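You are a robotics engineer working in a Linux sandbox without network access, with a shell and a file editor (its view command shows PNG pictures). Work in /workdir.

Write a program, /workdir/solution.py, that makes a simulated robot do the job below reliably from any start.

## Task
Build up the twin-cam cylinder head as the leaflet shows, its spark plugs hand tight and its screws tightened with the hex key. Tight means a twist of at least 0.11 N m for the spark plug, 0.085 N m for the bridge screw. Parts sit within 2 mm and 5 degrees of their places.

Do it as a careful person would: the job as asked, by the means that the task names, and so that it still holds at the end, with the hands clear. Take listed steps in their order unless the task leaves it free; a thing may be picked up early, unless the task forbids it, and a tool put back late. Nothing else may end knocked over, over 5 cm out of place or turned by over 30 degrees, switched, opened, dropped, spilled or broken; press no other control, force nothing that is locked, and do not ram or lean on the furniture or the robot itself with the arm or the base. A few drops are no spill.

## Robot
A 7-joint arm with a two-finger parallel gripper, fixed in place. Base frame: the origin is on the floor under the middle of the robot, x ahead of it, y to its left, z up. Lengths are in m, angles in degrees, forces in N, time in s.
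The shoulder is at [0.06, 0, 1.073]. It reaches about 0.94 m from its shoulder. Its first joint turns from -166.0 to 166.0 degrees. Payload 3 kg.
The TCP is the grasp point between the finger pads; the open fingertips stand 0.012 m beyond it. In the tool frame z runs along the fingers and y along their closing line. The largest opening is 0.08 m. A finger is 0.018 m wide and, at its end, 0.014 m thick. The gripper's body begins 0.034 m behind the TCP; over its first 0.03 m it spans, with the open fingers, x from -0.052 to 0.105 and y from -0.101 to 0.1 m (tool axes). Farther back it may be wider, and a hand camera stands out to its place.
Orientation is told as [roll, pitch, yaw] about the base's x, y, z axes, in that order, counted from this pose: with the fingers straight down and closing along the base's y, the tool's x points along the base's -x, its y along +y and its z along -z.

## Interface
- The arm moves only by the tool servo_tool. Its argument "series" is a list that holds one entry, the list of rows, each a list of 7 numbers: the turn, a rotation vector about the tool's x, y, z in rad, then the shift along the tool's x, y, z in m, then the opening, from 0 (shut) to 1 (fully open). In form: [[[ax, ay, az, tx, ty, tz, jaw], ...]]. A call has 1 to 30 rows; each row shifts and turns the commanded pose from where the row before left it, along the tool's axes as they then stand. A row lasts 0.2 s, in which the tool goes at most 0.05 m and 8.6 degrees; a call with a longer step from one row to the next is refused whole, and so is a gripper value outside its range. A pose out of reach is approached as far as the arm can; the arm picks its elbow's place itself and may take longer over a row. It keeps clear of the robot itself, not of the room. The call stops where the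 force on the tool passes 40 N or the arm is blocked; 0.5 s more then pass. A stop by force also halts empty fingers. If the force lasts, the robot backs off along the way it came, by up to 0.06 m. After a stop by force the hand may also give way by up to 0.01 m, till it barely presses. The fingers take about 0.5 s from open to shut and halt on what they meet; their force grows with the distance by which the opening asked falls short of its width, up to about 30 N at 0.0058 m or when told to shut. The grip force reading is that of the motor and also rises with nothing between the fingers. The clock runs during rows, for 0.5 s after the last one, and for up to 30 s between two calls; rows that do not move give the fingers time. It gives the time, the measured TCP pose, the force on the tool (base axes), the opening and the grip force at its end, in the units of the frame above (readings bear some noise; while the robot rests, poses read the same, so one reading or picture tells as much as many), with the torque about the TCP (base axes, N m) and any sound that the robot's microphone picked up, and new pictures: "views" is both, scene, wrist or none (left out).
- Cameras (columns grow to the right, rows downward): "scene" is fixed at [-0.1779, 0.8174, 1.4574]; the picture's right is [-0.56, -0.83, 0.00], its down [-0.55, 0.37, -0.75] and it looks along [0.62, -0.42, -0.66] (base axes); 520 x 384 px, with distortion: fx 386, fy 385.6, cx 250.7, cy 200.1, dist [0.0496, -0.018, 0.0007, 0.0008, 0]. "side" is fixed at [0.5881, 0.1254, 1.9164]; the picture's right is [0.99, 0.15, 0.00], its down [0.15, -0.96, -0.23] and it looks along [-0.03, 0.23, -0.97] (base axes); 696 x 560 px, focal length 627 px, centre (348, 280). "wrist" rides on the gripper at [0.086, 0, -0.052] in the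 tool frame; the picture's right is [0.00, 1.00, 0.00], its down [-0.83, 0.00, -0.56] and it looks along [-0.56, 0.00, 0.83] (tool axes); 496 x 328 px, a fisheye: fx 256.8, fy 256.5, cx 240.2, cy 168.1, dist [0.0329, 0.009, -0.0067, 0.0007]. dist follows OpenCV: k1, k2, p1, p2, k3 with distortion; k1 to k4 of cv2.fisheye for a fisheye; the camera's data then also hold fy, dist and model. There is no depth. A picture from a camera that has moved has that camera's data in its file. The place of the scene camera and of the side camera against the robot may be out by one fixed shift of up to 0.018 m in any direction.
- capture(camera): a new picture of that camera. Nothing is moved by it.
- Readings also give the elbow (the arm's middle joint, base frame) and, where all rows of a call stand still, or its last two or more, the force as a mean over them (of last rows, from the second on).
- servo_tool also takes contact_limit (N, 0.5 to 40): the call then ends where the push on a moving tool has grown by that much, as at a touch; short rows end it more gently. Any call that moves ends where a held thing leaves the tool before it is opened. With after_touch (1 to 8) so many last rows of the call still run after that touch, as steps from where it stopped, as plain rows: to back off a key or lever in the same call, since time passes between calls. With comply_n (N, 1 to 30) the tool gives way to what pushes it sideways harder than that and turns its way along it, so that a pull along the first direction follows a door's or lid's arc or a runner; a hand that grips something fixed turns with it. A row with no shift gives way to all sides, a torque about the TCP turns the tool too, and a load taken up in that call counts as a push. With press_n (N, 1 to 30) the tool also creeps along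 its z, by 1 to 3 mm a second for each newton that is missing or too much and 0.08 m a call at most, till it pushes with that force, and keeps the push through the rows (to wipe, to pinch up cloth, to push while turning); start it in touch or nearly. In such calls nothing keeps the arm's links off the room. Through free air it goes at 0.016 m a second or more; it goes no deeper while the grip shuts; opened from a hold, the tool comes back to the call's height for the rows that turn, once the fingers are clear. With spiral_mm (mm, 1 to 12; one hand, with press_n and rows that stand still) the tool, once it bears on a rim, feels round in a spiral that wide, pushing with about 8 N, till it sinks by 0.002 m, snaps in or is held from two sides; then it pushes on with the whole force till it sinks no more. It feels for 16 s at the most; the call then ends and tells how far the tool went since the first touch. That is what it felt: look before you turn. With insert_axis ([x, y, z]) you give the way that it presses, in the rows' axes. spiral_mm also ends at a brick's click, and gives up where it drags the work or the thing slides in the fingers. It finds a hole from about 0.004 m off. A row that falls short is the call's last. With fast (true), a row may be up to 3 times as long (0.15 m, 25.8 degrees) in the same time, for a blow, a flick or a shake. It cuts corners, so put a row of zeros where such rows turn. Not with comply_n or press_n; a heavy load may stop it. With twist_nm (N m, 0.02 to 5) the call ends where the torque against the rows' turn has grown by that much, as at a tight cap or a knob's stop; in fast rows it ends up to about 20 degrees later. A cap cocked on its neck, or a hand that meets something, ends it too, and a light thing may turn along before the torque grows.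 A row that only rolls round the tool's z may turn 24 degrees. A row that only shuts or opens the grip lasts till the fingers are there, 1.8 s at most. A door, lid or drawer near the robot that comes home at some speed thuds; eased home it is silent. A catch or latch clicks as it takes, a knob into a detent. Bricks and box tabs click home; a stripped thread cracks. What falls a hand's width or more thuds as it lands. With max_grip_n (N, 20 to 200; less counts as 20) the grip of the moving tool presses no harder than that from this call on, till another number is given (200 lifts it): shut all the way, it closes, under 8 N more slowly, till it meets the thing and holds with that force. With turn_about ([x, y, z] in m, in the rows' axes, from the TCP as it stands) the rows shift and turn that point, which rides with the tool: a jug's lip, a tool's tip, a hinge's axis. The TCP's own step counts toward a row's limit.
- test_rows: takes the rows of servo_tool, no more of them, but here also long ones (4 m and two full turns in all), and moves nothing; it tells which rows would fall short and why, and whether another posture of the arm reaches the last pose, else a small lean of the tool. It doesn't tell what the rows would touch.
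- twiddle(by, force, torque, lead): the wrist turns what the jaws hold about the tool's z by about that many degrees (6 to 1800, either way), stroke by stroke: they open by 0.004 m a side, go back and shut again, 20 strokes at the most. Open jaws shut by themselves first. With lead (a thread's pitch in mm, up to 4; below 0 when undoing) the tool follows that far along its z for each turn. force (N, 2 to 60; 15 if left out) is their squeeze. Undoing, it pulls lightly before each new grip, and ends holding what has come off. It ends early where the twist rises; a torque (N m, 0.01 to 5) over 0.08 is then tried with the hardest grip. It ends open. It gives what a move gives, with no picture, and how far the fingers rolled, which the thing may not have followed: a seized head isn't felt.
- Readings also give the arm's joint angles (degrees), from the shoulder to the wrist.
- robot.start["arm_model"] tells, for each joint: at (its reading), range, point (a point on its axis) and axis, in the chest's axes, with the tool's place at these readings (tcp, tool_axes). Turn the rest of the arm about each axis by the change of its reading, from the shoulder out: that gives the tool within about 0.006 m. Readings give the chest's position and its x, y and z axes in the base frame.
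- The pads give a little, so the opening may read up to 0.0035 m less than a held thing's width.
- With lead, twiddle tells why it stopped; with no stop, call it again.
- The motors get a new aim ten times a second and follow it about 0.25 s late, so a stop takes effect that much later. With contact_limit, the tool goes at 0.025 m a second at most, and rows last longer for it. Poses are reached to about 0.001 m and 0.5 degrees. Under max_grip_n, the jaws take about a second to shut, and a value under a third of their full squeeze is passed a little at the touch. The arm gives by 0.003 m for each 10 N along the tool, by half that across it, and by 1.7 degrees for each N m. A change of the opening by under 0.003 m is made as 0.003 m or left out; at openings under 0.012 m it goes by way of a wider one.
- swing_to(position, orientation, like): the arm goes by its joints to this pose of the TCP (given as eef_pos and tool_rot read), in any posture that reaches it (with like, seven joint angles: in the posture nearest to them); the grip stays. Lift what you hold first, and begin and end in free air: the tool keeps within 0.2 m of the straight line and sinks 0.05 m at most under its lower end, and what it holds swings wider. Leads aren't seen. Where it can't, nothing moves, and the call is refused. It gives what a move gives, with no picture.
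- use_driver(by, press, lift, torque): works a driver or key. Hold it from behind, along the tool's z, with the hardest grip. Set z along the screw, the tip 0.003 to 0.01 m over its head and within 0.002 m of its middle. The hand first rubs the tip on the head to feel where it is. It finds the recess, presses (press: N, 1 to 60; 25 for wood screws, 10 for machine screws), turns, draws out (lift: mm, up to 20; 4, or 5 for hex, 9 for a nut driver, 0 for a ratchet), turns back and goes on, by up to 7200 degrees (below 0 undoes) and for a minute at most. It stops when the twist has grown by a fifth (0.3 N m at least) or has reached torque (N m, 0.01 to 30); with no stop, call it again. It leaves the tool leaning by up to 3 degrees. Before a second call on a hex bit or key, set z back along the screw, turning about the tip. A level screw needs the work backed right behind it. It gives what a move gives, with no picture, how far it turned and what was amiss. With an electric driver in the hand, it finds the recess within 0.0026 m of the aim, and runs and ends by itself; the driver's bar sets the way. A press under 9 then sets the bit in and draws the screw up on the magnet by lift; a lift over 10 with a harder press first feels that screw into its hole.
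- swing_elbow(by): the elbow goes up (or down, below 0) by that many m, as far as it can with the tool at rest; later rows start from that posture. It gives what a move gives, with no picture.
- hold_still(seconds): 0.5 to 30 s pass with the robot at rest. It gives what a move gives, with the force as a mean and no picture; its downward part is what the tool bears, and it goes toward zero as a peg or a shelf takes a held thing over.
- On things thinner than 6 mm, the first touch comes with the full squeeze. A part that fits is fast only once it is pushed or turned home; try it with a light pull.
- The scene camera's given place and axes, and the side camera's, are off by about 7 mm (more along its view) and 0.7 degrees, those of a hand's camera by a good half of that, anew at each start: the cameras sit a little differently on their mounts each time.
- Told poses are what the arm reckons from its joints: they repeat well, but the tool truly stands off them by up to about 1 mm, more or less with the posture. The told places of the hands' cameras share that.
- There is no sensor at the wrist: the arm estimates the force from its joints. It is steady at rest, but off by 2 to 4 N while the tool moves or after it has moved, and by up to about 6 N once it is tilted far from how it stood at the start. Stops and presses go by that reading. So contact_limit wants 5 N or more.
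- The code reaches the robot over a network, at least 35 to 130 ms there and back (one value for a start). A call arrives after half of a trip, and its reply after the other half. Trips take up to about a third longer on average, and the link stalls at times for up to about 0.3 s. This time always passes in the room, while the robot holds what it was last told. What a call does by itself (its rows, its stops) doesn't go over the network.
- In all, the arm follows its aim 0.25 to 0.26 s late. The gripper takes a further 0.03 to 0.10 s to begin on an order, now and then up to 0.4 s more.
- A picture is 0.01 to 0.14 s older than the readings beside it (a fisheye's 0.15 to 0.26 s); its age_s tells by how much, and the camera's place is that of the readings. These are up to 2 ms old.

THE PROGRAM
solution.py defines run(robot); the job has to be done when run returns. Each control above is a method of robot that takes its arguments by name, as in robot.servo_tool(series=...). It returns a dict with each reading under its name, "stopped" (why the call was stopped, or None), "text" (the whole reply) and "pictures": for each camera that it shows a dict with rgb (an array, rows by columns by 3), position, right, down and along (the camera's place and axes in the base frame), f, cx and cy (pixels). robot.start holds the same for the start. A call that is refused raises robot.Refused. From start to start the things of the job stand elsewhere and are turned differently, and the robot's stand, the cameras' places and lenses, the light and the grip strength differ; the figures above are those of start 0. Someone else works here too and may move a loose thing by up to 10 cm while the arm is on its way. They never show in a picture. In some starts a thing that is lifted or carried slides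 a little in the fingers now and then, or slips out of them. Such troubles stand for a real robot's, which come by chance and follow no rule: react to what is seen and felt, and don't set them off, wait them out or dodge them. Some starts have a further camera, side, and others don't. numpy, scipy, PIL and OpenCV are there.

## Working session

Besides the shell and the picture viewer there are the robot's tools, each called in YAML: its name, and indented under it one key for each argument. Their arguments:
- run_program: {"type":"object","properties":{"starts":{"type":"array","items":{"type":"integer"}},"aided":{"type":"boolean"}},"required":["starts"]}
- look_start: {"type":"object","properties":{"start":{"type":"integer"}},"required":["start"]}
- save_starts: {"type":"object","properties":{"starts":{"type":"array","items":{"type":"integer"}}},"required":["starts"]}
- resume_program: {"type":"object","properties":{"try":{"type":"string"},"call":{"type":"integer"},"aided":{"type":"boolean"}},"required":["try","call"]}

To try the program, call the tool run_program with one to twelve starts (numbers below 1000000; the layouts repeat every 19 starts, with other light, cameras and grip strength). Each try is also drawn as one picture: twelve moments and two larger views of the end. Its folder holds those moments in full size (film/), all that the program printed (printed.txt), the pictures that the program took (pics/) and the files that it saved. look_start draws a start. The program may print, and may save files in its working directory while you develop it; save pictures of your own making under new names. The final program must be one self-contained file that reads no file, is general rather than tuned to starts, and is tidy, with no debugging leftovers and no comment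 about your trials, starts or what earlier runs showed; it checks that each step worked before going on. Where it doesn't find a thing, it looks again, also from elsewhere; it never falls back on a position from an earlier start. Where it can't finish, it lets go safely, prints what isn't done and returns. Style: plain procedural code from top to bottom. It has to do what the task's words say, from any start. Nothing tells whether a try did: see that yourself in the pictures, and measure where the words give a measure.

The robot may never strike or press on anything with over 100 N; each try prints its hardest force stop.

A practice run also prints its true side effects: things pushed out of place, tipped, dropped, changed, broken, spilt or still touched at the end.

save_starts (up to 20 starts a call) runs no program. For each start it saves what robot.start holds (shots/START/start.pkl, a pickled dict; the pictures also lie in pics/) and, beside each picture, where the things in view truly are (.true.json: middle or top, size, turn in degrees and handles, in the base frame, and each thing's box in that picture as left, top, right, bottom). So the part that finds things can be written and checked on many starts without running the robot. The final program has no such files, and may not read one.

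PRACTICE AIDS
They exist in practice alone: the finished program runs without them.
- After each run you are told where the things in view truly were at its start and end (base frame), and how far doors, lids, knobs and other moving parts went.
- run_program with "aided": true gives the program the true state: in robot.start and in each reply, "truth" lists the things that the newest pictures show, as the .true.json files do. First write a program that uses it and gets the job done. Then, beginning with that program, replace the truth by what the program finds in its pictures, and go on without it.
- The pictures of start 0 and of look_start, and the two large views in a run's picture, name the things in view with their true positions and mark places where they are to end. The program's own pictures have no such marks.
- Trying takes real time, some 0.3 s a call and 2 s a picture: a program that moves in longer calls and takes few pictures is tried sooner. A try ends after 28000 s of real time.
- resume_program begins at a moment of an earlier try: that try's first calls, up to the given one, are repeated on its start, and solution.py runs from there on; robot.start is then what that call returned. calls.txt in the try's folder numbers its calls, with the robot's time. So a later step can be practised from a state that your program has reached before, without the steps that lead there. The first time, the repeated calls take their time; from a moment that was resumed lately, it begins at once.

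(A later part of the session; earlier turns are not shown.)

```bash
cd /workdir; cat src/30_edges* src/35_shapes* src/40_head*
```

```text
# ---------------------------------------------------------------- fitting outlines to pictures
# A mark is a row of nine numbers: a point of an outline, the outline's direction there, and the
# change of colour that is to be expected from its left side to its right side.

LIGHTER = np.full(3, 3 ** -0.5)
WARMER = unit([1, 0.2, -1.2])


def line_marks(a, b, change, n):
    a, b = np.array(a, float), np.array(b, float)
    points = a + ((np.arange(n) + 0.5) / n)[:, None] * (b - a)
    return np.hstack([points, np.tile(unit(b - a), (n, 1)), np.tile(change, (n, 1))])


def ring_marks(centre, r, change, n):
    """Marks round a level circle; the change is from inside to outside."""
    a = np.linspace(0, 2 * np.pi, n, endpoint=False)
    out = np.stack([np.cos(a), np.sin(a), 0 * a], 1)
    return np.hstack([centre + r * out, np.cross(Z, out), np.tile(change, (n, 1))])


def rectangle_marks(centre, half_x, half_y, change, step):
    """Marks round a level rectangle; the change is from inside to outside."""
    corners = centre + np.array([[-1, -1, 0], [1, -1, 0], [1, 1, 0], [-1, 1, 0]]) * [half_x, half_y, 0]
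    return np.vstack([line_marks(a, b, change, max(3, int(np.linalg.norm(b - a) / step)))
                      for a, b in zip(corners, np.roll(corners, -1, 0))])


def find_edges(cam, marks, pose, reach):
    """Look across each mark for its edge. Gives the pixels found, their normals, which marks show, and which were found."""
    at = project(cam, apply(pose, marks[:, :3]))
    along = unit(project(cam, apply(pose, marks[:, :3] + 1e-4 * marks[:, 3:6])) - at)
    across = np.stack([-along[:, 1], along[:, 0]], 1)
    steps = np.arange(-reach - 2, reach + 2.01, 0.25)
    profile = sample(cam['rgb'], at[:, None] + steps[None, :, None] * across[:, None])
    slope = 4 * gaussian_filter1d((profile * marks[:, None, 6:]).sum(2), 2.5, axis=1, order=1)[:, 7:-7]
    steps, every = steps[7:-7], np.arange(len(at))
    peaks = (slope[:, 1:-1] >= slope[:, :-2]) & (slope[:, 1:-1] >= slope[:, 2:])
    best = (slope[:, 1:-1] * peaks * np.exp(-0.5 * (steps[1:-1] / reach) ** 2)).argmax(1) + 1
    before, top, after = slope[every, best - 1], slope[every, best], slope[every, best + 1]
    offset = steps[best] + 0.125 * np.clip((before - after) / np.minimum(before - 2 * top + after, -1e-6), -2, 2)
    shows = sample(cam['clear'], at[None])[0] > 0.99
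    return at + offset[:, None] * across, across, shows, shows & peaks[every, best - 1] & (top > 4)


def fit_pose(cams, outline, pose, slack, reaches=(6, 4, 2.5, 2), axes=None):
    """Move a pose so that the outline lies on edges in the pictures.

    outline(eye) gives the marks as seen from a point in the thing's own frame. slack tells how far the
    pose may be out: three shifts (m) and three turns (degrees) along the axes, about their origin.
    Gives the pose, and the share of the marks in view that lie on an edge.
    """
    axes = shift(pose[:3, 3]) if axes is None else axes
    scale = np.concatenate([slack[:3], np.radians(slack[3:])])
    local, x, share = inverse(axes) @ pose, np.zeros(6), 0.0
    for reach in reaches:
        seen, shown = [], 0
        for cam in cams:
            marks = outline(apply(inverse(pose), cam['pose'][:3, 3]))
            pixels, across, shows, found = find_edges(cam, marks, pose, reach)
            seen.append((cam, marks[found, :3], pixels[found], across[found]))
            shown += shows.sum()

        def misses(x):
            moved = axes @ nudge(x * scale) @ local
            return np.concatenate([((project(c, apply(moved, p)) - q) * n).sum(1) for c, p, q, n in seen])

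        if len(misses(x)) < 8:
            return pose, 0.0
        for _ in range(5):
            miss = misses(x)
            slope = np.stack([(misses(x + 1e-3 * e) - miss) / 1e-3 for e in np.eye(6)], 1)
            weighted = slope.T / (1 + (miss / (0.25 * reach)) ** 2)
            x = x - np.linalg.solve(weighted @ slope + np.eye(6), weighted @ miss + x)
        pose = axes @ nudge(x * scale) @ local
        share = (np.abs(misses(x)) < 0.9).sum() / max(shown, 1)
    return pose, share


def edge_strength(cam, marks, poses):
    """For each pose and mark, how plainly the picture shows that edge there, from 0 to 1."""
    at, ahead = (project(cam, points @ poses[:, :3, :3].transpose(0, 2, 1) + poses[:, None, :3, 3])
                 for points in (marks[:, :3], marks[:, :3] + 1e-4 * marks[:, 3:6]))
    across = 1.5 * unit(ahead - at)[..., ::-1] * [-1, 1]
    soft = cv2.GaussianBlur(cam['rgb'], (0, 0), 1)
    change = ((sample(soft, at + across) - sample(soft, at - across)) * marks[:, 6:]).sum(2)
    return np.clip(change / 35, 0, 1) * sample(cam['clear'], at)


def best_shift(cam, marks, pose, reach):
    """The shift in pixels that brings the marks onto the strongest edges."""
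    at = project(cam, apply(pose, marks[:, :3]))
    along = unit(project(cam, apply(pose, marks[:, :3] + 1e-4 * marks[:, 3:6])) - at)
    across = 2 * np.stack([-along[:, 1], along[:, 0]], 1)
    soft = cv2.GaussianBlur(cam['rgb'], (0, 0), 1.2)
    shifts = grid(reach, reach, 1)[..., :2].reshape(-1, 1, 2)
    change = ((sample(soft, at + across + shifts) - sample(soft, at - across + shifts)) * marks[:, 6:]).sum(2)
    return shifts[(np.clip(change, -50, 50) * sample(cam['clear'], at + shifts)).sum(1).argmax(), 0]


# ---------------------------------------------------------------- the shapes of things
# A shape is a list of convex solids, given in mm in the thing's own frame.

WOOD, BLACK, STEEL, WHITE, BLUE, RED, BROWN, GREEN, FLOOR, MIRROR, SHADE = range(11)
COLOURS = np.array([[62, 46, 25], [8, 8, 8], [45, 45, 45], [90, 88, 82], [12, 28, 62], [62, 12, 12],
                    [42, 26, 15], [12, 32, 16], [35, 25, 22], [30, 24, 15], [12, 8, 5]])


def solid(corners, colour):
    """A convex solid: its corners, its planes, and points along its edges with the two normals that meet there."""
    corners = np.array(corners, float) / 1000
    hull = ConvexHull(corners)
    edges = []
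    for face, neighbours in enumerate(hull.neighbors):
        for k, other in enumerate(neighbours):
            first, second = hull.equations[[face, other], :3]
            if other > face and first @ second < 0.9999:
                a, b = corners[np.delete(hull.simplices[face], k)]
                n = int(np.clip(np.linalg.norm(b - a) / 0.002, 1, 30))
                edges += [[*(a + (i + 0.5) / n * (b - a)), *unit(b - a), *first, *second] for i in range(n)]
    return dict(corners=corners, planes=np.unique(hull.equations.round(6), axis=0), edges=np.array(edges), colour=colour)


def box(low, high, colour):
    return solid([(x, y, z) for x in (low[0], high[0]) for y in (low[1], high[1]) for z in (low[2], high[2])], colour)


def circle(r, sides=20):
    a = np.linspace(0, 2 * np.pi, sides, endpoint=False)
    return r * np.stack([np.cos(a), np.sin(a)], 1)


def post(low, high, r, colour, at=(0, 0), top_r=None):
    """A cylinder or cone along z."""
    return solid([(*(p + at), z) for z, size in ((low, r), (high, top_r or r)) for p in circle(size)], colour)


def bar(low, high, section, colour):
    """A prism along x."""
    return solid([(x, *p) for x in (low, high) for p in section], colour)


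def lobe(middle, toward):
    nose = 15 * np.array([np.sin(np.radians(toward)), np.cos(np.radians(toward))])
    return bar(middle - 6.2, middle + 6.2, [*circle(12), *(circle(5, 12) + nose)], STEEL)


def camshaft(colour, hub, hub_r, timing):
    return ([bar(-78, -8.3, circle(8.8), BLACK), bar(-8.3, 8.3, circle(9), colour), bar(8.3, 78, circle(8.8), BLACK),
             bar(78, 99.3, circle(11), STEEL), bar(-101, -78, circle(11), STEEL), bar(-106.5, -100, circle(14), STEEL),
             bar(-112, -106.5, circle(25.5), BLACK), bar(-112 - hub, -112, circle(hub_r), colour)]
            + [lobe(x, timing * np.sign(x)) for x in (-59.5, -24.5, 24.5, 59.5)])


def tappet(r):
    return [post(0, 24, r, MIRROR), post(11, 13.3, r + 0.03, BLACK)]


def bridge():
    """A bar on three feet, with the half-round bearings between them."""
    feet = [[(-72, 0), (-54.3, 0), (-52, 7), (-72, 7)], [(-72, 7), (-52, 7), (-47, 11), (-72, 11)],
            [(-31.7, 0), (0, 0), (0, 7), (-34, 7)], [(-34, 7), (0, 7), (0, 11), (-39, 11)]]
    return ([box((-9, -72, 11), (9, 72, 18), MIRROR)]
            + [bar(-9, 9, np.array(foot) * [side, 1], MIRROR) for foot in feet for side in (-1, 1)]
            + [post(-0.1, 18.1, r, BLACK, (0, y)) for y, r in ((-64, 2.9), (-19, 3.5), (19, 3.5), (64, 2.9))])


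OCTAGON = np.array([(y * a, z * b) for y, z in ((8.2, 6), (4.6, 9.7)) for a in (-1, 1) for b in (-1, 1)])
SHAPES = {
    'plug': [post(0, 12.8, 6.6, BLACK), post(12.8, 21.7, 8.9, STEEL), post(21.7, 32.6, 10.3, STEEL),
             post(32.6, 67.7, 6, WHITE), post(67.7, 75.8, 2.5, STEEL)],
    'large tappet': tappet(15),
    'small tappet': tappet(13) + [post(23, 24.1, 9.75, BLACK)],
    'inlet cam': camshaft(BLUE, 14, 20, -44),
    'exhaust cam': camshaft(RED, 1.5, 15, 44),
    'bridge': bridge(),
    'screw': [post(0, 24.8, 2.75, BLACK), post(24.8, 30.6, 4.8, BLACK)],
    'key': [solid([(x * a, *(p * size)) for x, size in ((33.2, 1), (36.7, 0.6)) for a in (-1, 1) for p in OCTAGON], RED),
            post(-24.5, -9, 4.5, RED, top_r=8), post(-102, -24.5, 2.6, BLACK), box((-5, -4, 9), (5, 4, 9.8), BLACK)],
    'stand': [box((-35, -35, 0), (35, 35, 40), BROWN)],
    'block': [box((-115, -30, 0), (115, 30, 20), BROWN)]
             + [post(19, 20.1, r, BLACK, (x, 0)) for x, r in ((-95, 3.2), (-65, 3.2), (-35, 3.2), (-5, 3.2), (40, 7), (90, 7))],
    'rack': [box((-100, -70, 0), (100, 70, 8), BROWN)]
            + [bar(x - 6.5, x + 6.5, [(y, 0), (y, 20.5), (y + 15 * a, 35.5), (y + 18 * a, 34), (y + 18 * a, 0)], BROWN)
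               for x in (-88, 88) for y in (-40, 40) for a in (-1, 1)],
    'leaflet': [bar(-210, 210, [(2, 0), (0, 3), (166, 249), (168, 246)], WHITE)],
    'head': [box((-121, -96, -82), (121, 96, -73), GREEN), box((-94, -67, -73), (94, 67, -16), STEEL), box((-97.5, -72, -16), (97.5, 72, 0), STEEL)]
            + [part for a in (-1, 1) for b in (-1, 1) for part in (
                post(-73, -66, 6.5, STEEL, (109 * a, 84 * b)), post(22, 31, 3.5, STEEL, (88 * a, 19 * b)),
                box((79 * a, 0, 0), (97.5 * a, 72 * b, 22.5), STEEL), box((8 * a, 66 * b, -59), (76 * a, 77 * b, -21), STEEL),
                box((11 * a, 77 * b, -43), (17 * a, 88 * b, -37), STEEL), box((67 * a, 77 * b, -43), (73 * a, 88 * b, -37), STEEL))],
}
TIP = -0.102 * Z        # the key's tip, in its own frame


def corners_of(kind):
    return np.vstack([part['corners'] for part in SHAPES[kind]])


def size_of(kind):
    return np.ptp(corners_of(kind), axis=0).max()


def middle_of(kind, pose):
    return apply(pose, (corners_of(kind).min(0) + corners_of(kind).max(0)) / 2)


def cast(shape, origins, ways, up=None):
    """For each ray, how far it goes till it meets the shape (infinity if it does not), and the colour there.

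    Polished steel mirrors the bench, but not on faces that are turned up.
    """
    far = np.full(np.broadcast(origins, ways).shape[:-1], np.inf)
    colour = np.full(far.shape, WOOD)
    for part in shape:
        normals, offsets = part['planes'][:, :3], part['planes'][:, 3]
        facing = ways @ normals.T + 1e-12
        meets = -(origins @ normals.T + offsets) / facing
        entries = np.where(facing < 0, meets, -np.inf)
        entry = entries.max(-1)
        nearer = (entry < np.where(facing > 0, meets, np.inf).min(-1)) & (entry < far) & (entry > 0)
        far[nearer], colour[nearer] = entry[nearer], part['colour']
        if part['colour'] == MIRROR and up is not None:
            colour[nearer & ((normals @ up)[entries.argmax(-1)] > 0.13)] = STEEL
    return far, colour


def outline_of(shape, eye, up=Z, others=()):
    """Marks along the edges at which the colour changes, as seen from a point in the shape's frame.

    Others are further shapes, with their poses in that frame, which may hide it or stand behind it.
    """
    edges = np.vstack([part['edges'] for part in shape])
    sight = edges[:, :3] - eye
    first, second = (edges[:, 6:9] * sight).sum(1), (edges[:, 9:] * sight).sum(1)
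    sharp = (edges[:, 6:9] * edges[:, 9:]).sum(1) < 0.8
    keep = (first * second < 0) | (sharp & (first < 0))
    edges, sight = edges[keep], sight[keep]
    side = 0.0004 * unit(np.cross(sight, edges[:, 3:6]))
    ways = unit(np.stack([sight, sight - side, sight + side]))
    far, colour = cast(shape, eye, ways, up)
    own = np.isfinite(far[1:]).any(0)
    for other, pose in others:
        depth, tint = cast(other, apply(inverse(pose), eye), ways @ pose[:3, :3], up @ pose[:3, :3])
        far, colour = np.minimum(far, depth), np.where(depth < far, tint, colour)
    faint = (colour[1] == colour[2]) | np.isin(colour[1:], (WOOD, MIRROR)).all(0)
    keep = (far[0] > np.linalg.norm(sight, axis=1) - 0.0005) & own & ~faint
    return np.hstack([edges[:, :6], unit(COLOURS[colour[2]] - COLOURS[colour[1]])])[keep]


def surface_of(kind):
    return np.vstack([part['edges'][::2, :3] for part in SHAPES[kind]] + [corners_of(kind)])


def covered(cam, kind, pose, margin, colours=()):
    """Where a picture shows a thing, with a margin in pixels. Its parts in these colours are left out."""
    cover = np.zeros(cam['rgb'].shape[:2], np.uint8)
    for part in SHAPES[kind]:
        points = apply(pose, np.vstack([part['corners'], part['edges'][:, :3]]))
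        points = points[angle(points - cam['pose'][:3, 3], cam['pose'][:3, 2]) < 80]
        if len(points) and part['colour'] not in colours:
            cv2.fillConvexPoly(cover, cv2.convexHull(project(cam, points).round().astype(np.int32)), 1)
    return cv2.dilate(cover, np.ones((2 * margin + 1,) * 2, np.uint8)) > 0


def outline_among(thing, pose):
    """The outline of a thing in a pose, among the things near it, as a function of the eye's place."""
    others = [(SHAPES[other['kind']], inverse(pose) @ other['pose']) for other in things
              if other is not thing and other is not arm['load'] and np.linalg.norm(other['pose'][:3, 3] - pose[:3, 3])
              < 0.08 + (size_of(other['kind']) + size_of(thing['kind'])) / 2]
    return lambda eye: outline_of(SHAPES[thing['kind']], eye, pose[2, :3], others)
# ---------------------------------------------------------------- the head and the hand's camera
# The head's frame: the origin is in the middle of its deck, x runs along the camshafts, away from
# their gears, and y toward the inlet side.

DECK = 0.082            # the deck's height over the bench
WALL = 0.0225           # the height of the bearing walls, and of the camshafts' axes, over the deck
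WALL_X, CAM_Y, SCREW_Y, DOWEL_Y, PLUG_X = 0.088, 0.043, 0.064, 0.019, 0.042
BORE_X = (-0.0595, -0.0245, 0.0245, 0.0595)


def head_marks():
    marks = [ring_marks(np.array([x, side * CAM_Y, -0.0007]), r, LIGHTER, 24)
             for x in BORE_X for side, r in ((1, 0.0154), (-1, 0.0134))]
    for side in (-1, 1):
        marks.append(ring_marks(np.array([side * PLUG_X, 0, -0.0007]), 0.0072, LIGHTER, 24))
        marks.append(rectangle_marks(np.array([0, side * 0.0625, 0]), 0.0065, 0.0052,
                                     unit([1, 0.4, 0] if side > 0 else [0, 0.7, 0.7]), 0.002))
        marks += [ring_marks(np.array([side * WALL_X, y, WALL - 0.0003]), 0.003, LIGHTER, 12) for y in (-SCREW_Y, SCREW_Y)]
    return np.vstack(marks)


def pad_marks(opening):
    """Where the dark pads meet the white fingers, in the tool's frame."""
    marks = []
    for side in (-1, 1):
        y = side * (opening / 2 + PAD[0])
        marks.append(line_marks((0.009, y, -0.004), (0.009, y, 0.007), side * LIGHTER, 10))
        y = side * (opening / 2 + PAD[1])
        marks.append(line_marks((-0.007, y, PAD[2]), (0.008, y, PAD[2]), side * LIGHTER, 10))
        y = side * opening / 2
        marks.append(line_marks((0.009, y + side * 0.001, PAD[3]), (0.009, y + side * 0.008, PAD[3]), -side * LIGHTER, 6))
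    return np.vstack(marks)


PAD = [0.0092, 0.0085, -0.0058, 0.0091]


def mount_camera(cam):
    """Put a picture of the hand's camera in its true place, and mask out the hand."""
    cam['tool'] = cam['told'] @ inverse(room['told mount'])
    cam['pose'] = cam['tool'] @ room['mount']
    clear = np.zeros(cam['rgb'].shape[:2], np.uint8)
    clear[4:-4, 4:-4] = 1
    half = cam['opening'] / 2
    for side in (-1, 1):
        for lump in ([(-0.0005, -0.006), (-0.0005, 0.012), (0.015, 0.012), (0.016, -0.006)],
                     [(0.008, -0.006), (0.016, -0.006), (0.028, -0.022), (0.028, -0.04), (0, -0.04), (0.008, -0.02)]):
            points = [(x, side * (half + y), z) for y, z in lump for x in (-0.0095, 0.0095)]
            cv2.fillConvexPoly(clear, cv2.convexHull(project(cam, apply(cam['tool'], points)).astype(np.int32)), 0)
    rim = [(-0.02, y, -0.033) for y in np.linspace(-0.11, 0.11, 23)] + [(0.03, y, -0.033) for y in (0.11, 0, -0.11)]
    cv2.fillPoly(clear, [project(cam, apply(cam['tool'], rim)).astype(np.int32)], 0)
    cam['clear'] = cv2.erode(clear, np.ones((3, 3), np.uint8)).astype(np.float32)
    return cam


def look():
    """A picture from the hand's camera, with the arm at rest. Empty fingers are opened, and a load is masked out."""
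    rows = 2
    if not arm['load'] and arm['jaw'] < 1 and headroom(relief(0.004), arm['pose'][None], fingers(0.08))[0] > 0.002:
        arm['jaw'], rows = 1.0, 4
    cam = camera(send(still(rows), views='wrist')['pictures']['wrist'])
    cam.update(told=cam['pose'], opening=arm['opening'], reading=arm['pose'])
    mount_camera(cam)
    if arm['load']:
        cam['clear'][covered(cam, arm['load']['kind'], cam['tool'] @ arm['held'], 4)] = 0
    return cam


def spot_green_plate(cam):
    """Where a picture shows the head's green base plate, or None."""
    r, g, b = cv2.GaussianBlur(cam['rgb'], (0, 0), 0.8).transpose(2, 0, 1)
    pixels = np.argwhere((g > 1.25 * r) & (g > 1.1 * b) & (g > 20))[:, ::-1]
    points = on_level(cam, pixels, room['bench'] + 0.005)
    points = points[(radius(points) < 1.0) & (radius(points) > 0.25), :2]
    if len(points) < 60:
        return None
    points = points[np.linalg.norm(points - np.median(points, 0), axis=1) < 0.25]
    return np.array([*cv2.minEnclosingCircle(points.astype(np.float32))[0], room['bench'] + DECK]) if len(points) > 50 else None


def match_deck(cam, guess):
    """The head's rough pose from the pattern of its bores, and how well that pattern matches."""
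    patch = grid(0.074, 0.07, 0.002)
    pattern = np.ones(patch.shape[:2], np.float32)
    for x, y, r, shade in ([(x, CAM_Y, 0.0155, 0.5) for x in BORE_X] + [(x, -CAM_Y, 0.0135, 0.5) for x in BORE_X]
                           + [(x, 0, 0.007, 0.1) for x in (-PLUG_X, PLUG_X)]):
        pattern[np.linalg.norm(patch - [x, y, 0], axis=2) < r] = shade
    pattern, grey, best = cv2.GaussianBlur(pattern, (0, 0), 1), cam['rgb'].min(2), (0, None)
    for yaw in range(0, 180, 2):
        area = apply(shift(guess) @ turn(Z, yaw), grid(0.2, 0.2, 0.002))
        match = cv2.matchTemplate(sample(grey, project(cam, area)), pattern, cv2.TM_CCOEFF_NORMED)
        row, column = np.unravel_index(match.argmax(), match.shape)
        if match[row, column] > best[0]:
            best = match[row, column], shift(area[row + len(patch) // 2, column + len(patch[0]) // 2]) @ turn(Z, yaw)
    if best[1] is None:
        return best
    label = grid(0.006, 0.006, 0.002)
    inlet, exhaust = (sample(cam['rgb'], project(cam, apply(best[1], label + [0, y, 0]))).mean((0, 1)) for y in (0.0625, -0.0625))
    return best[0], best[1] @ turn(Z, 0 if (exhaust - inlet) @ WARMER > 0 else 180)


def calibrate(cams):
    """Find the camera's true mount and the head's pose together, from the bores and the finger pads in all pictures."""
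    marks = head_marks()
    mounts = np.array([inverse(cam['reading']) @ cam['told'] for cam in cams])
    room['told mount'] = frame(Rotation.from_matrix(mounts[:, :3, :3]).mean().as_matrix(), mounts[:, :3, 3].mean(0))
    for first in (True, False, False):
        seen, shares = [], []
        for cam in map(mount_camera, cams):
            pads, whole = pad_marks(cam['opening']), dict(cam, clear=np.ones_like(cam['clear']))
            for view, outline, pose, slack in ((cam, marks, room['head'], (0.01, 0.01, 0.01, 1, 1, 2)),
                                               (whole, pads, cam['tool'], (0.008, 0.008, 0.008, 0.1, 0.1, 0.5))):
                if first:
                    middle = apply(pose, outline[:, :3].mean(0))
                    way = rays(view, project(view, middle) + best_shift(view, outline, pose, 32))
                    eye = cam['pose'][:3, 3]
                    pose = shift(eye + way * np.linalg.norm(middle - eye) - middle) @ pose
                pose, share = fit_pose([view], lambda eye: outline, pose, slack, (9, 6, 4, 2.5, 2) if first else (3, 2))
                pixels, across, _, found = find_edges(view, outline, pose, 2)
                if share > 0.4:
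                    seen.append((cam, outline is pads, outline[found, :3], pixels[found], across[found]))
                shares.append(share)

        def misses(x):
            mount, head = room['mount'] @ nudge(x), room['head'] @ nudge([*x[6:9], 0, 0, x[9]])
            parts = [((project(dict(cam, pose=cam['tool'] @ mount), apply(cam['tool'] if on_hand else head, points)) - pixels)
                      * across).sum(1) * (1.5 if on_hand else 1) for cam, on_hand, points, pixels, across in seen]
            return np.concatenate(parts + [x * 50])

        x = least_squares(misses, np.zeros(10), loss='soft_l1', f_scale=0.7, x_scale=0.001).x
        room['mount'], room['head'] = room['mount'] @ nudge(x), room['head'] @ nudge([*x[6:9], 0, 0, x[9]])
    room['bench'] = room['head'][2, 3] - DECK
    return np.median(shares) > 0.5 and np.median(np.abs(misses(np.zeros(10)))) < 0.8
```

```bash
cd /workdir; cat src/45_find* src/50_survey*; echo ------; cat dev/n2.py
```

```text
def viewpoint(target, distance, spin=0.0, lean=0.0):
    """The tool pose at which the hand's camera looks at a point from this distance."""
    pose = posture(target, spin, lean)
    return shift(-pose[:3, :3] @ apply(room['mount'], distance * Z)) @ pose


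def start_up(robot):
    start = robot.start
    arm.update(robot=robot, model=start['arm_model'], chest=np.array(start['chest position']),
               jaw=1.0, load=None, failed=[], blocked=[], aim=np.eye(4))
    take_readings(start)
    room.clear()
    things.clear()
    room['bench'] = 0.74
    room['told mount'] = room['mount'] = inverse(arm['pose']) @ camera(start['pictures']['wrist'])['pose']


def glances():
    """Pictures that may show the head: first those of the fixed cameras, then the hand's from all round the robot."""
    for name in ('scene', 'side'):
        if name in arm['robot'].start['pictures']:
            yield camera(arm['robot'].start['pictures'][name])
    for yaw in (0, 45, 90, 135, -45, -90, -135):
        travel(viewpoint(apply(turn(Z, yaw), (0.65, 0, room['bench'])), 0.45, 0, -10), 0.3)
        yield look()


def measure_head(cam):
    """Take pictures from all round the head, and fix its pose and the camera's mount by them."""
    cams, middle = [cam], room['head'][:3, 3]
    for spin in (-100, -30, 45, 120, 195):
        travel(posture(middle + 0.1 * Z, spin), DECK + 0.1)
        cams.append(look())
    for leans in ((25, 15), (-25, -15, -5)):
        views = [viewpoint(middle, 0.2, 0, lean) for lean in leans]
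        travel(views[solve_joints(views)[1].argmax()], DECK + 0.1)
        cams.append(look())
    learn_wood(cams)
    return calibrate(cams)


def find_head():
    bench, mount = room['bench'], room['mount']
    for guess in map(spot_green_plate, glances()):
        if guess is not None:
            travel(viewpoint(guess, 0.32, 0, -10), 0.21)
            cam = look()
            score, room['head'] = match_deck(cam, guess)
            if score > 0.4 and measure_head(cam):
                things.append(dict(kind='head', pose=room['head'], fitted=True))
                return
            room.update(bench=bench, mount=mount)
            del room['head']
    raise Lost('the cylinder head is not to be found')


# ---------------------------------------------------------------- finding things on the bench

def lying(height, pitch):
    return shift(0, 0, height) @ turn(Y, pitch)


# A bridge may fall on any of its four sides; it is turned over by way of standing on end.
SIDES = np.array([lying(0.009, roll) @ shift(0, 0, -0.009) for roll in range(0, 360, 90)])
ON_END = shift(0, 0, 0.072) @ turn(X, 90) @ shift(0, 0, -0.009)

# For each kind, in the order of the search: how many there are, and the ways in which it rests on the bench.
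STOCK = {
    'leaflet': (1, [shift(0, 0, 0)]),
    'key': (1, [shift(0, 0, 0.112), shift(0, 0, 0.0082) @ turn(X, 87)]),
    'inlet cam': (1, [shift(0, 0, 0.036), lying(0.018, 4)]),
    'exhaust cam': (1, [shift(0, 0, 0.036), lying(0.018, 4)]),
    'block': (1, [shift(0, 0, 0)]),
    'rack': (1, [shift(0, 0, 0)]),
    'bridge': (2, list(SIDES[:2])),
    'plug': (2, [lying(0.010, 90) @ shift(0, 0, -0.038)]),
    'large tappet': (4, [shift(0, 0, 0), lying(0.015, 90) @ shift(0, 0, -0.012)]),
    'small tappet': (4, [shift(0, 0, 0), lying(0.013, 90) @ shift(0, 0, -0.012), lying(0.024, 180)]),
    'screw': (4, [lying(0.0043, 84) @ shift(0, 0, -0.0155), lying(0.0306, 180)]),
    'stand': (1, [shift(0, 0, 0)]),
}
CAMS = 'inlet cam', 'exhaust cam'
TAPPETS = 'large tappet', 'small tappet'
RODS = 'plug', 'screw'
ROUND = TAPPETS + RODS


def hues(rgb):
    """Redness, blueness and brightness, on a log scale."""
    level = np.log(rgb + 2)
    return level[..., 0] - level[..., 1], level[..., 2] - level[..., 1], level.mean(-1)


def learn_wood(cams):
    spots = apply(room['head'], grid(0.5, 0.15, 0.005) - [0, 0.04, DECK])
    red, blue, _ = hues(np.vstack([sample(cam['rgb'], project(cam, spots))[sample(cam['clear'], project(cam, spots)) > 0.99] for cam in cams]))
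    yellowish = (blue < -0.2) & (red > 0.05) & (red < 0.5)
    room['wood'] = np.percentile(red[yellowish], 40), np.median(blue[yellowish])


def sort_colours(cam):
    """One layer for each colour, told against the bench's wood; all are zero where the picture does not count."""
    red, blue, light = hues(cv2.GaussianBlur(cam['rgb'], (0, 0), 0.6))
    red, blue = red - room['wood'][0], blue - room['wood'][1]
    wooden = np.hypot(red, blue) < 0.06
    light = light - (np.clip(np.median(light[wooden]), 4.3, 5.0) if wooden.sum() > 2000 else 4.7)
    grey, lit, dark = blue - red > 0.28, light > -1.3, light < -1.05
    label = np.select([red > 0.5, lit & (blue > 0.65), lit & (red < -0.38) & (blue < 0.28), dark & (blue - red < -0.2),
                       dark | (grey & (light < -0.55)), grey, blue > 0.15, red > 0.07],
                      [RED, BLUE, GREEN, SHADE, BLACK, STEEL, FLOOR, BROWN], WOOD)
    cam['colours'] = np.eye(len(COLOURS), dtype=np.float32)[label] * cam['clear'][..., None]


def blank_out(cams, thing, spared=(BROWN, GREEN)):
    """Take a thing that is known out of the pictures' colour layers. Bases, on which others may lie, are spared."""
    for cam in cams:
        cam['colours'][covered(cam, thing['kind'], thing['pose'], 1, spared)] = 0


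def colour_map(cams, spots):
    """The share of each colour at a grid of points, from the pictures that look most squarely down on them."""
    votes = np.zeros(spots.shape[:2] + (len(COLOURS),), np.float32)
    for cam in cams:
        square = np.clip(-unit(spots - cam['pose'][:3, 3])[..., 2], 0, 1)
        rows, columns = np.flatnonzero((square > 0.55).any(1)), np.flatnonzero((square > 0.55).any(0))
        if len(rows):
            part = np.s_[rows[0]:rows[-1] + 1, columns[0]:columns[-1] + 1]
            votes[part] += sample(cam['colours'], project(cam, spots[part])) * square[part][..., None] ** 12
    return votes / (votes.sum(2, keepdims=True) + 0.002)


def top_view(kind, rest, step):
    """A resting thing from above, as weights for its colours and for the rim around it, and its mean height."""
    corners = apply(rest, corners_of(kind))
    half = step * np.ceil((np.linalg.norm(corners[:, :2], axis=1).max() + 0.007) / step)
    above = grid(half, half, step) + Z
    far, colour = cast(SHAPES[kind], apply(inverse(rest), above), -rest[2, :3])
    inside = np.isfinite(far)
    if kind == 'leaflet':
        inside &= above[..., 1] < 0.03
    colour[(colour == WHITE) | (colour == MIRROR)] = STEEL
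    gap = step * cv2.distanceTransform(np.uint8(~inside), cv2.DIST_L2, 3)
    layers = {c: inside & (colour == c) for c in np.unique(colour[inside])}
    layers['rim'] = (gap > 0.0025) & (gap < 0.007) & ~np.isfinite(far)
    total = sum(layer.sum() ** 0.5 for layer in layers.values())
    return {c: np.float32(layer / layer.sum() ** 0.5 / total) for c, layer in layers.items()}, np.mean(1 - far[inside])


def likely_poses(cams, kind, zone):
    """Where the pictures look like a thing of this kind, as scores and poses, the best first."""
    found, step = [], 0.0015 if size_of(kind) < 0.1 else 0.003
    for rest in STOCK[kind][1]:
        layers, height = top_view(kind, rest, step)
        spots = apply(zone['pose'], grid(*zone['half'], step) + height * Z)
        shares = colour_map(cams, spots)
        unknown = 1 - shares.sum(2)
        shares[..., BLACK] += shares[..., SHADE] * (kind != 'screw')        # a strip of shaded wood has a screw's size
        maps = {c: shares[..., c] for c in layers if c != 'rim'}
        maps['rim'] = shares[..., WOOD] + shares[..., GREEN] + (0 if BROWN in maps else shares[..., BROWN] + 0.5 * shares[..., FLOOR])
        size = len(layers['rim'])
        best, best_yaw = np.zeros(unknown.shape), np.zeros(unknown.shape)
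        yaws = range(-20, 21, 2) if kind == 'leaflet' else range(0, 360, 10 if size_of(kind) < 0.1 else 4)
        for yaw in [0] if kind in ROUND and abs(rest[2, 2]) > 0.9 else yaws:
            turned = cv2.getRotationMatrix2D((size // 2, size // 2), -yaw, 1)
            score = sum(cv2.filter2D(maps[c] + 0.5 * unknown, -1, cv2.warpAffine(layer, turned, (size, size)))
                        for c, layer in layers.items())
            best_yaw[score > best] = yaw
            best = np.maximum(best, score)
        for _ in range(STOCK[kind][0] + 3):
            row, column = np.unravel_index(best.argmax(), best.shape)
            found.append((best[row, column], shift(spots[row, column] - height * Z) @ frame(zone['pose'][:3, :3]) @ turn(Z, best_yaw[row, column]) @ rest))
            cv2.circle(best, (int(column), int(row)), 8, 0, -1)
    return sorted(found, key=lambda item: -item[0])


def best_views(cams, kind, pose, n=4):
    """The pictures that show a thing best, without what other things hide."""
    points = apply(pose, corners_of(kind)[::3])[None]
    views = [dict(cam, clear=cam['colours'].sum(2)) for cam in cams]
    worth = [sample(view['clear'], project(view, points)).mean() / np.linalg.norm(view['pose'][:3, 3] - pose[:3, 3]) ** 2 for view in views]
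    return [views[i] for i in np.argsort(worth)[::-1][:n] if worth[i] > 0.35 * max(worth)]


def upright(kind, pose):
    """A round thing's pose, turned about its own axis so that its y axis is level."""
    if kind not in ROUND:
        return pose
    down = -pose[2, :3] if abs(pose[2, 2]) < 0.9 else pose[0, :3]
    return pose @ turn(Z, heading(down))


def refit(views, thing, rise=0.0002, tilt=0.1, reaches=(6, 4, 2.5, 2)):
    """Set a thing's pose by its outline in pictures, and tell how well that fits. Its height and tilt may be out by so much."""
    kind, pose = thing['kind'], thing['pose']
    pose, share = fit_pose(views, outline_among(thing, pose), pose, (0.005, 0.005, rise, tilt, tilt, 5), reaches,
                           shift(middle_of(kind, pose)))
    thing['pose'] = upright(kind, pose)
    return share


def fit_roll(views, thing, rolls):
    """Turn a camshaft about its axis so that its lobes stand as the pictures show them."""
    tries = []
    for roll in rolls:
        pose = thing['pose'] @ turn(X, roll)
        outline = outline_among(thing, pose)

        def lobes(eye):
            marks = outline(eye)
            return marks[(abs(marks[:, 0]) < 0.07) & (np.hypot(marks[:, 1], marks[:, 2]) > 0.0115)]

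        tries.append(fit_pose(views, lobes, pose, (1e-4, 1e-4, 1e-4, 8, 0.01, 0.01), (3, 2), pose))
    thing['pose'] = max(tries, key=lambda item: item[1])[0]


def lies_flat(thing):
    """Whether there is bare bench under all of a thing."""
    return headroom(relief(0.001, thing), thing['pose'][None], surface_of(thing['kind'])) > apply(
        thing['pose'], surface_of(thing['kind']))[:, 2].min() - room['bench'] - 0.001


def gap_under(thing):
    """How far a thing's lowest points are over what lies beneath them; below zero if they are sunk into it."""
    points = apply(thing['pose'], corners_of(thing['kind']))
    above = points[points[:, 2] < points[:, 2].min() + 0.001] + 0.012 * Z
    falls = [cast(SHAPES[other['kind']], apply(inverse(other['pose']), above), -other['pose'][2, :3])[0].min()
             for other in things if other is not thing and other is not arm['load']]
    return min(above[:, 2].min() - room['bench'], *falls) - 0.012


def locate(views, thing):
    """A thing's exact pose from several pictures, and how well its outline fits. What lies on the bare bench has a known height."""
    kind, first = thing['kind'], thing['pose']
    if kind not in GRIPS:
        return refit(views, thing)
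    if kind == 'bridge' and abs(first[2, 1]) < 0.5:
        first = thing['pose'] = max(first @ SIDES, key=lambda pose: refit(views, dict(thing, pose=pose), reaches=(9, 6, 4, 2)))
    refit(views, thing, 0.003, 4, (9, 6, 4, 2.5))
    if kind in CAMS:
        fit_roll(views, thing, range(0, 360, 20))
    if kind in CAMS or kind == 'key' and first[2, 2] > 0.9:
        return refit(views, thing, 0.001, 3)
    if not lies_flat(thing):
        if kind == 'screw' and first[2, 2] < -0.9:      # dark upright edges look too much like a screw on its head
            return 0.0
        thing['pose'] = shift(0, 0, -gap_under(thing)) @ thing['pose']
        return refit(views, thing, 0.0005, 3)
    start, end = (middle_of(kind, pose) * [1, 1, 0] for pose in (first, thing['pose']))
    thing['pose'] = shift(end) @ turn(Z, heading((thing['pose'] @ inverse(first))[:3, 0])) @ shift(-start) @ first
    return refit(views, thing)


def of_kind(kind):
    return [thing for thing in things if thing['kind'] == kind]


def missing():
    return [kind for kind in STOCK if len(of_kind(kind)) < STOCK[kind][0]]


def add_thing(cams, thing):
    things.append(thing)
    blank_out(cams, thing)


def forget(thing):
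    things[:] = [other for other in things if other is not thing]


def search(cams, zone, guesses=()):
    """Look through pictures for all that is missing. Guesses are things that may still be where they were."""
    for cam in cams:
        sort_colours(cam)
    for thing in things:
        if thing is not arm['load']:
            blank_out(cams, thing)
    for kind in missing():
        if kind == 'stand':
            for base in of_kind('block') + of_kind('rack'):
                blank_out(cams, base, ())
        poses = [pose for score, pose in likely_poses(cams, kind, zone) if score > (0.55 if kind in CAMS else 0.62)]
        poses += [thing['pose'] for thing in guesses if thing['kind'] == kind]
        for needed in (0.7, 0.45):      # the plainest matches are taken first
            for pose in poses:
                apart_by = [np.linalg.norm(middle_of(kind, pose) - middle_of(kind, other['pose'])) for other in of_kind(kind)]
                if kind in missing() and min(apart_by, default=1) > 0.01:
                    thing, views = dict(kind=kind, pose=pose, fitted=False), best_views(cams, kind, pose)
                    if len(views) > (kind in GRIPS) and (locate(views, thing) > needed or kind == 'leaflet'):
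                        add_thing(cams, thing)


def overhead(target, height):
    """An easy tool pose whose camera looks down on a point, as squarely as it can."""
    ways = np.array([(spin, lean) for spin in (0, 180) for lean in (-34, -20, 0, 20, 34, 50)])
    views = [viewpoint(target, height, *way) for way in ways]
    joints, reached = solve_joints(views)
    slant = np.array([angle((view @ room['mount'])[:3, 2], -Z) for view in views])
    return views[np.argmin(slant / 15 + 6 * strain(joints) + abs(ways[:, 0] - spin_of(arm['pose'])) / 300 + 100 * ~reached)]


def survey(rows):
    """Pictures from above of the bench, along rows of (y, height, x's) in the head's frame."""
    cams = []
    for y, height, xs in rows:
        for x in xs:
            spot = apply(room['head'], (x, y, -DECK))
            if radius(spot) < 0.98:
                spot -= unit((spot - SHOULDER) * [1, 1, 0]) * max(0, radius(spot) - 0.85)
                view = overhead(spot, height)
                spare = min(view[2, 3] - room['bench'] - 0.16, headroom(relief(0.02), view[None], hand_points())[0] - 0.03)
                travel(shift(0, 0, max(0, -spare)) @ view, 0.17)
                cams.append(look())
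    return cams


FIRST_ROWS = [(-0.17, 0.27, np.linspace(-0.51, 0.51, 7)), (-0.02, 0.35, (0.42, 0.25, -0.25, -0.42)), (0.12, 0.27, np.linspace(-0.51, 0.51, 7))]
SECOND_ROWS = [(-0.24, 0.22, np.linspace(-0.56, 0.56, 8)), (-0.06, 0.22, np.linspace(-0.56, 0.56, 8)), (0.17, 0.22, np.linspace(-0.56, 0.56, 8))]
------
def own_outline(view, thing):
    return outline_of(SHAPES[thing['kind']], apply(inverse(thing['pose']), view['pose'][:3, 3]), thing['pose'][2, :3])


def rough_fit(views, thing):
    """Shift a thing's pose, and tip that of a lying rod, to where its outline lies on the strongest edges."""
    kind, pose = thing['kind'], thing['pose']
    middle, rod = shift(middle_of(kind, pose)), kind in RODS and abs(pose[2, 2]) < 0.5
    tipped = [middle @ turn(pose[:3, 1], tip) @ inverse(middle) @ pose for tip in ((0, -15, 15) if rod else (0,))]
    steps = np.mgrid[-7.5:8:1.5, -7.5:8:1.5, -3:np.clip(3 - 1000 * gap_under(thing), 7, 24):1.5].reshape(3, -1).T / 1000
    poses = np.repeat(tipped, len(steps), 0)
    poses[:, :3, 3] += np.tile(steps, (len(tipped), 1))
    outlines = [own_outline(view, thing) for view in views]
    thing['pose'] = poses[np.argmax(sum(edge_strength(view, marks[::1 + len(marks) // 80], poses).mean(1) for view, marks in zip(views, outlines)))]


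def shown(views, thing):
    """One if the pictures show enough of a thing's outline, and less if it is mostly hidden."""
    outline, pose = outline_among(thing, thing['pose']), thing['pose']
    marks = [outline(apply(inverse(pose), view['pose'][:3, 3])) for view in views]
    seen = sum(sample(view['clear'], project(view, apply(pose, some[None, :, :3]))).sum() for view, some in zip(views, marks) if len(some))
    return min(1, seen / sum(len(own_outline(view, thing)) for view in views) / 0.5)


def locate(views, thing):
    """A thing's exact pose from several pictures, and how well its outline fits."""
    kind, first = thing['kind'], thing['pose']
    if kind not in GRIPS:
        return refit(views, thing)
    if kind == 'bridge' and abs(first[2, 1]) < 0.5:
        first = thing['pose'] = max(first @ SIDES, key=lambda pose: refit(views, dict(thing, pose=pose), reaches=(9, 6, 4, 2)))
    tries = []
    for coarse in (False, True):
        thing['pose'] = first
        if coarse:
            rough_fit(views, thing)
        tries.append((refit(views, thing, 0.003, 6, (9, 6, 4, 2.5, 2)[coarse:]) * shown(views, thing), thing['pose']))
        if tries[-1][0] > 0.8:
            break
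    share, thing['pose'] = max(tries, key=lambda item: item[0])
    if kind in CAMS:
        fit_roll(views, thing, range(0, 360, 20))
    if kind in CAMS or kind == 'key' and first[2, 2] > 0.9:
        return refit(views, thing, 0.001, 3)
    start, end = (middle_of(kind, pose) * [1, 1, 0] for pose in (first, thing['pose']))
    flat = dict(thing, pose=shift(end) @ turn(Z, heading((thing['pose'] @ inverse(first))[:3, 0])) @ shift(-start) @ first)
    flat_share = refit(views, flat) * shown(views, flat)
    on_end = kind == 'screw' and first[2, 2] < -0.9
    if flat_share > share - 0.15 or abs(gap_under(thing)) > 0.003 or on_end:
        share, thing['pose'] = flat_share, flat['pose']
    return 0.0 if on_end and not lies_flat(thing) else share
```

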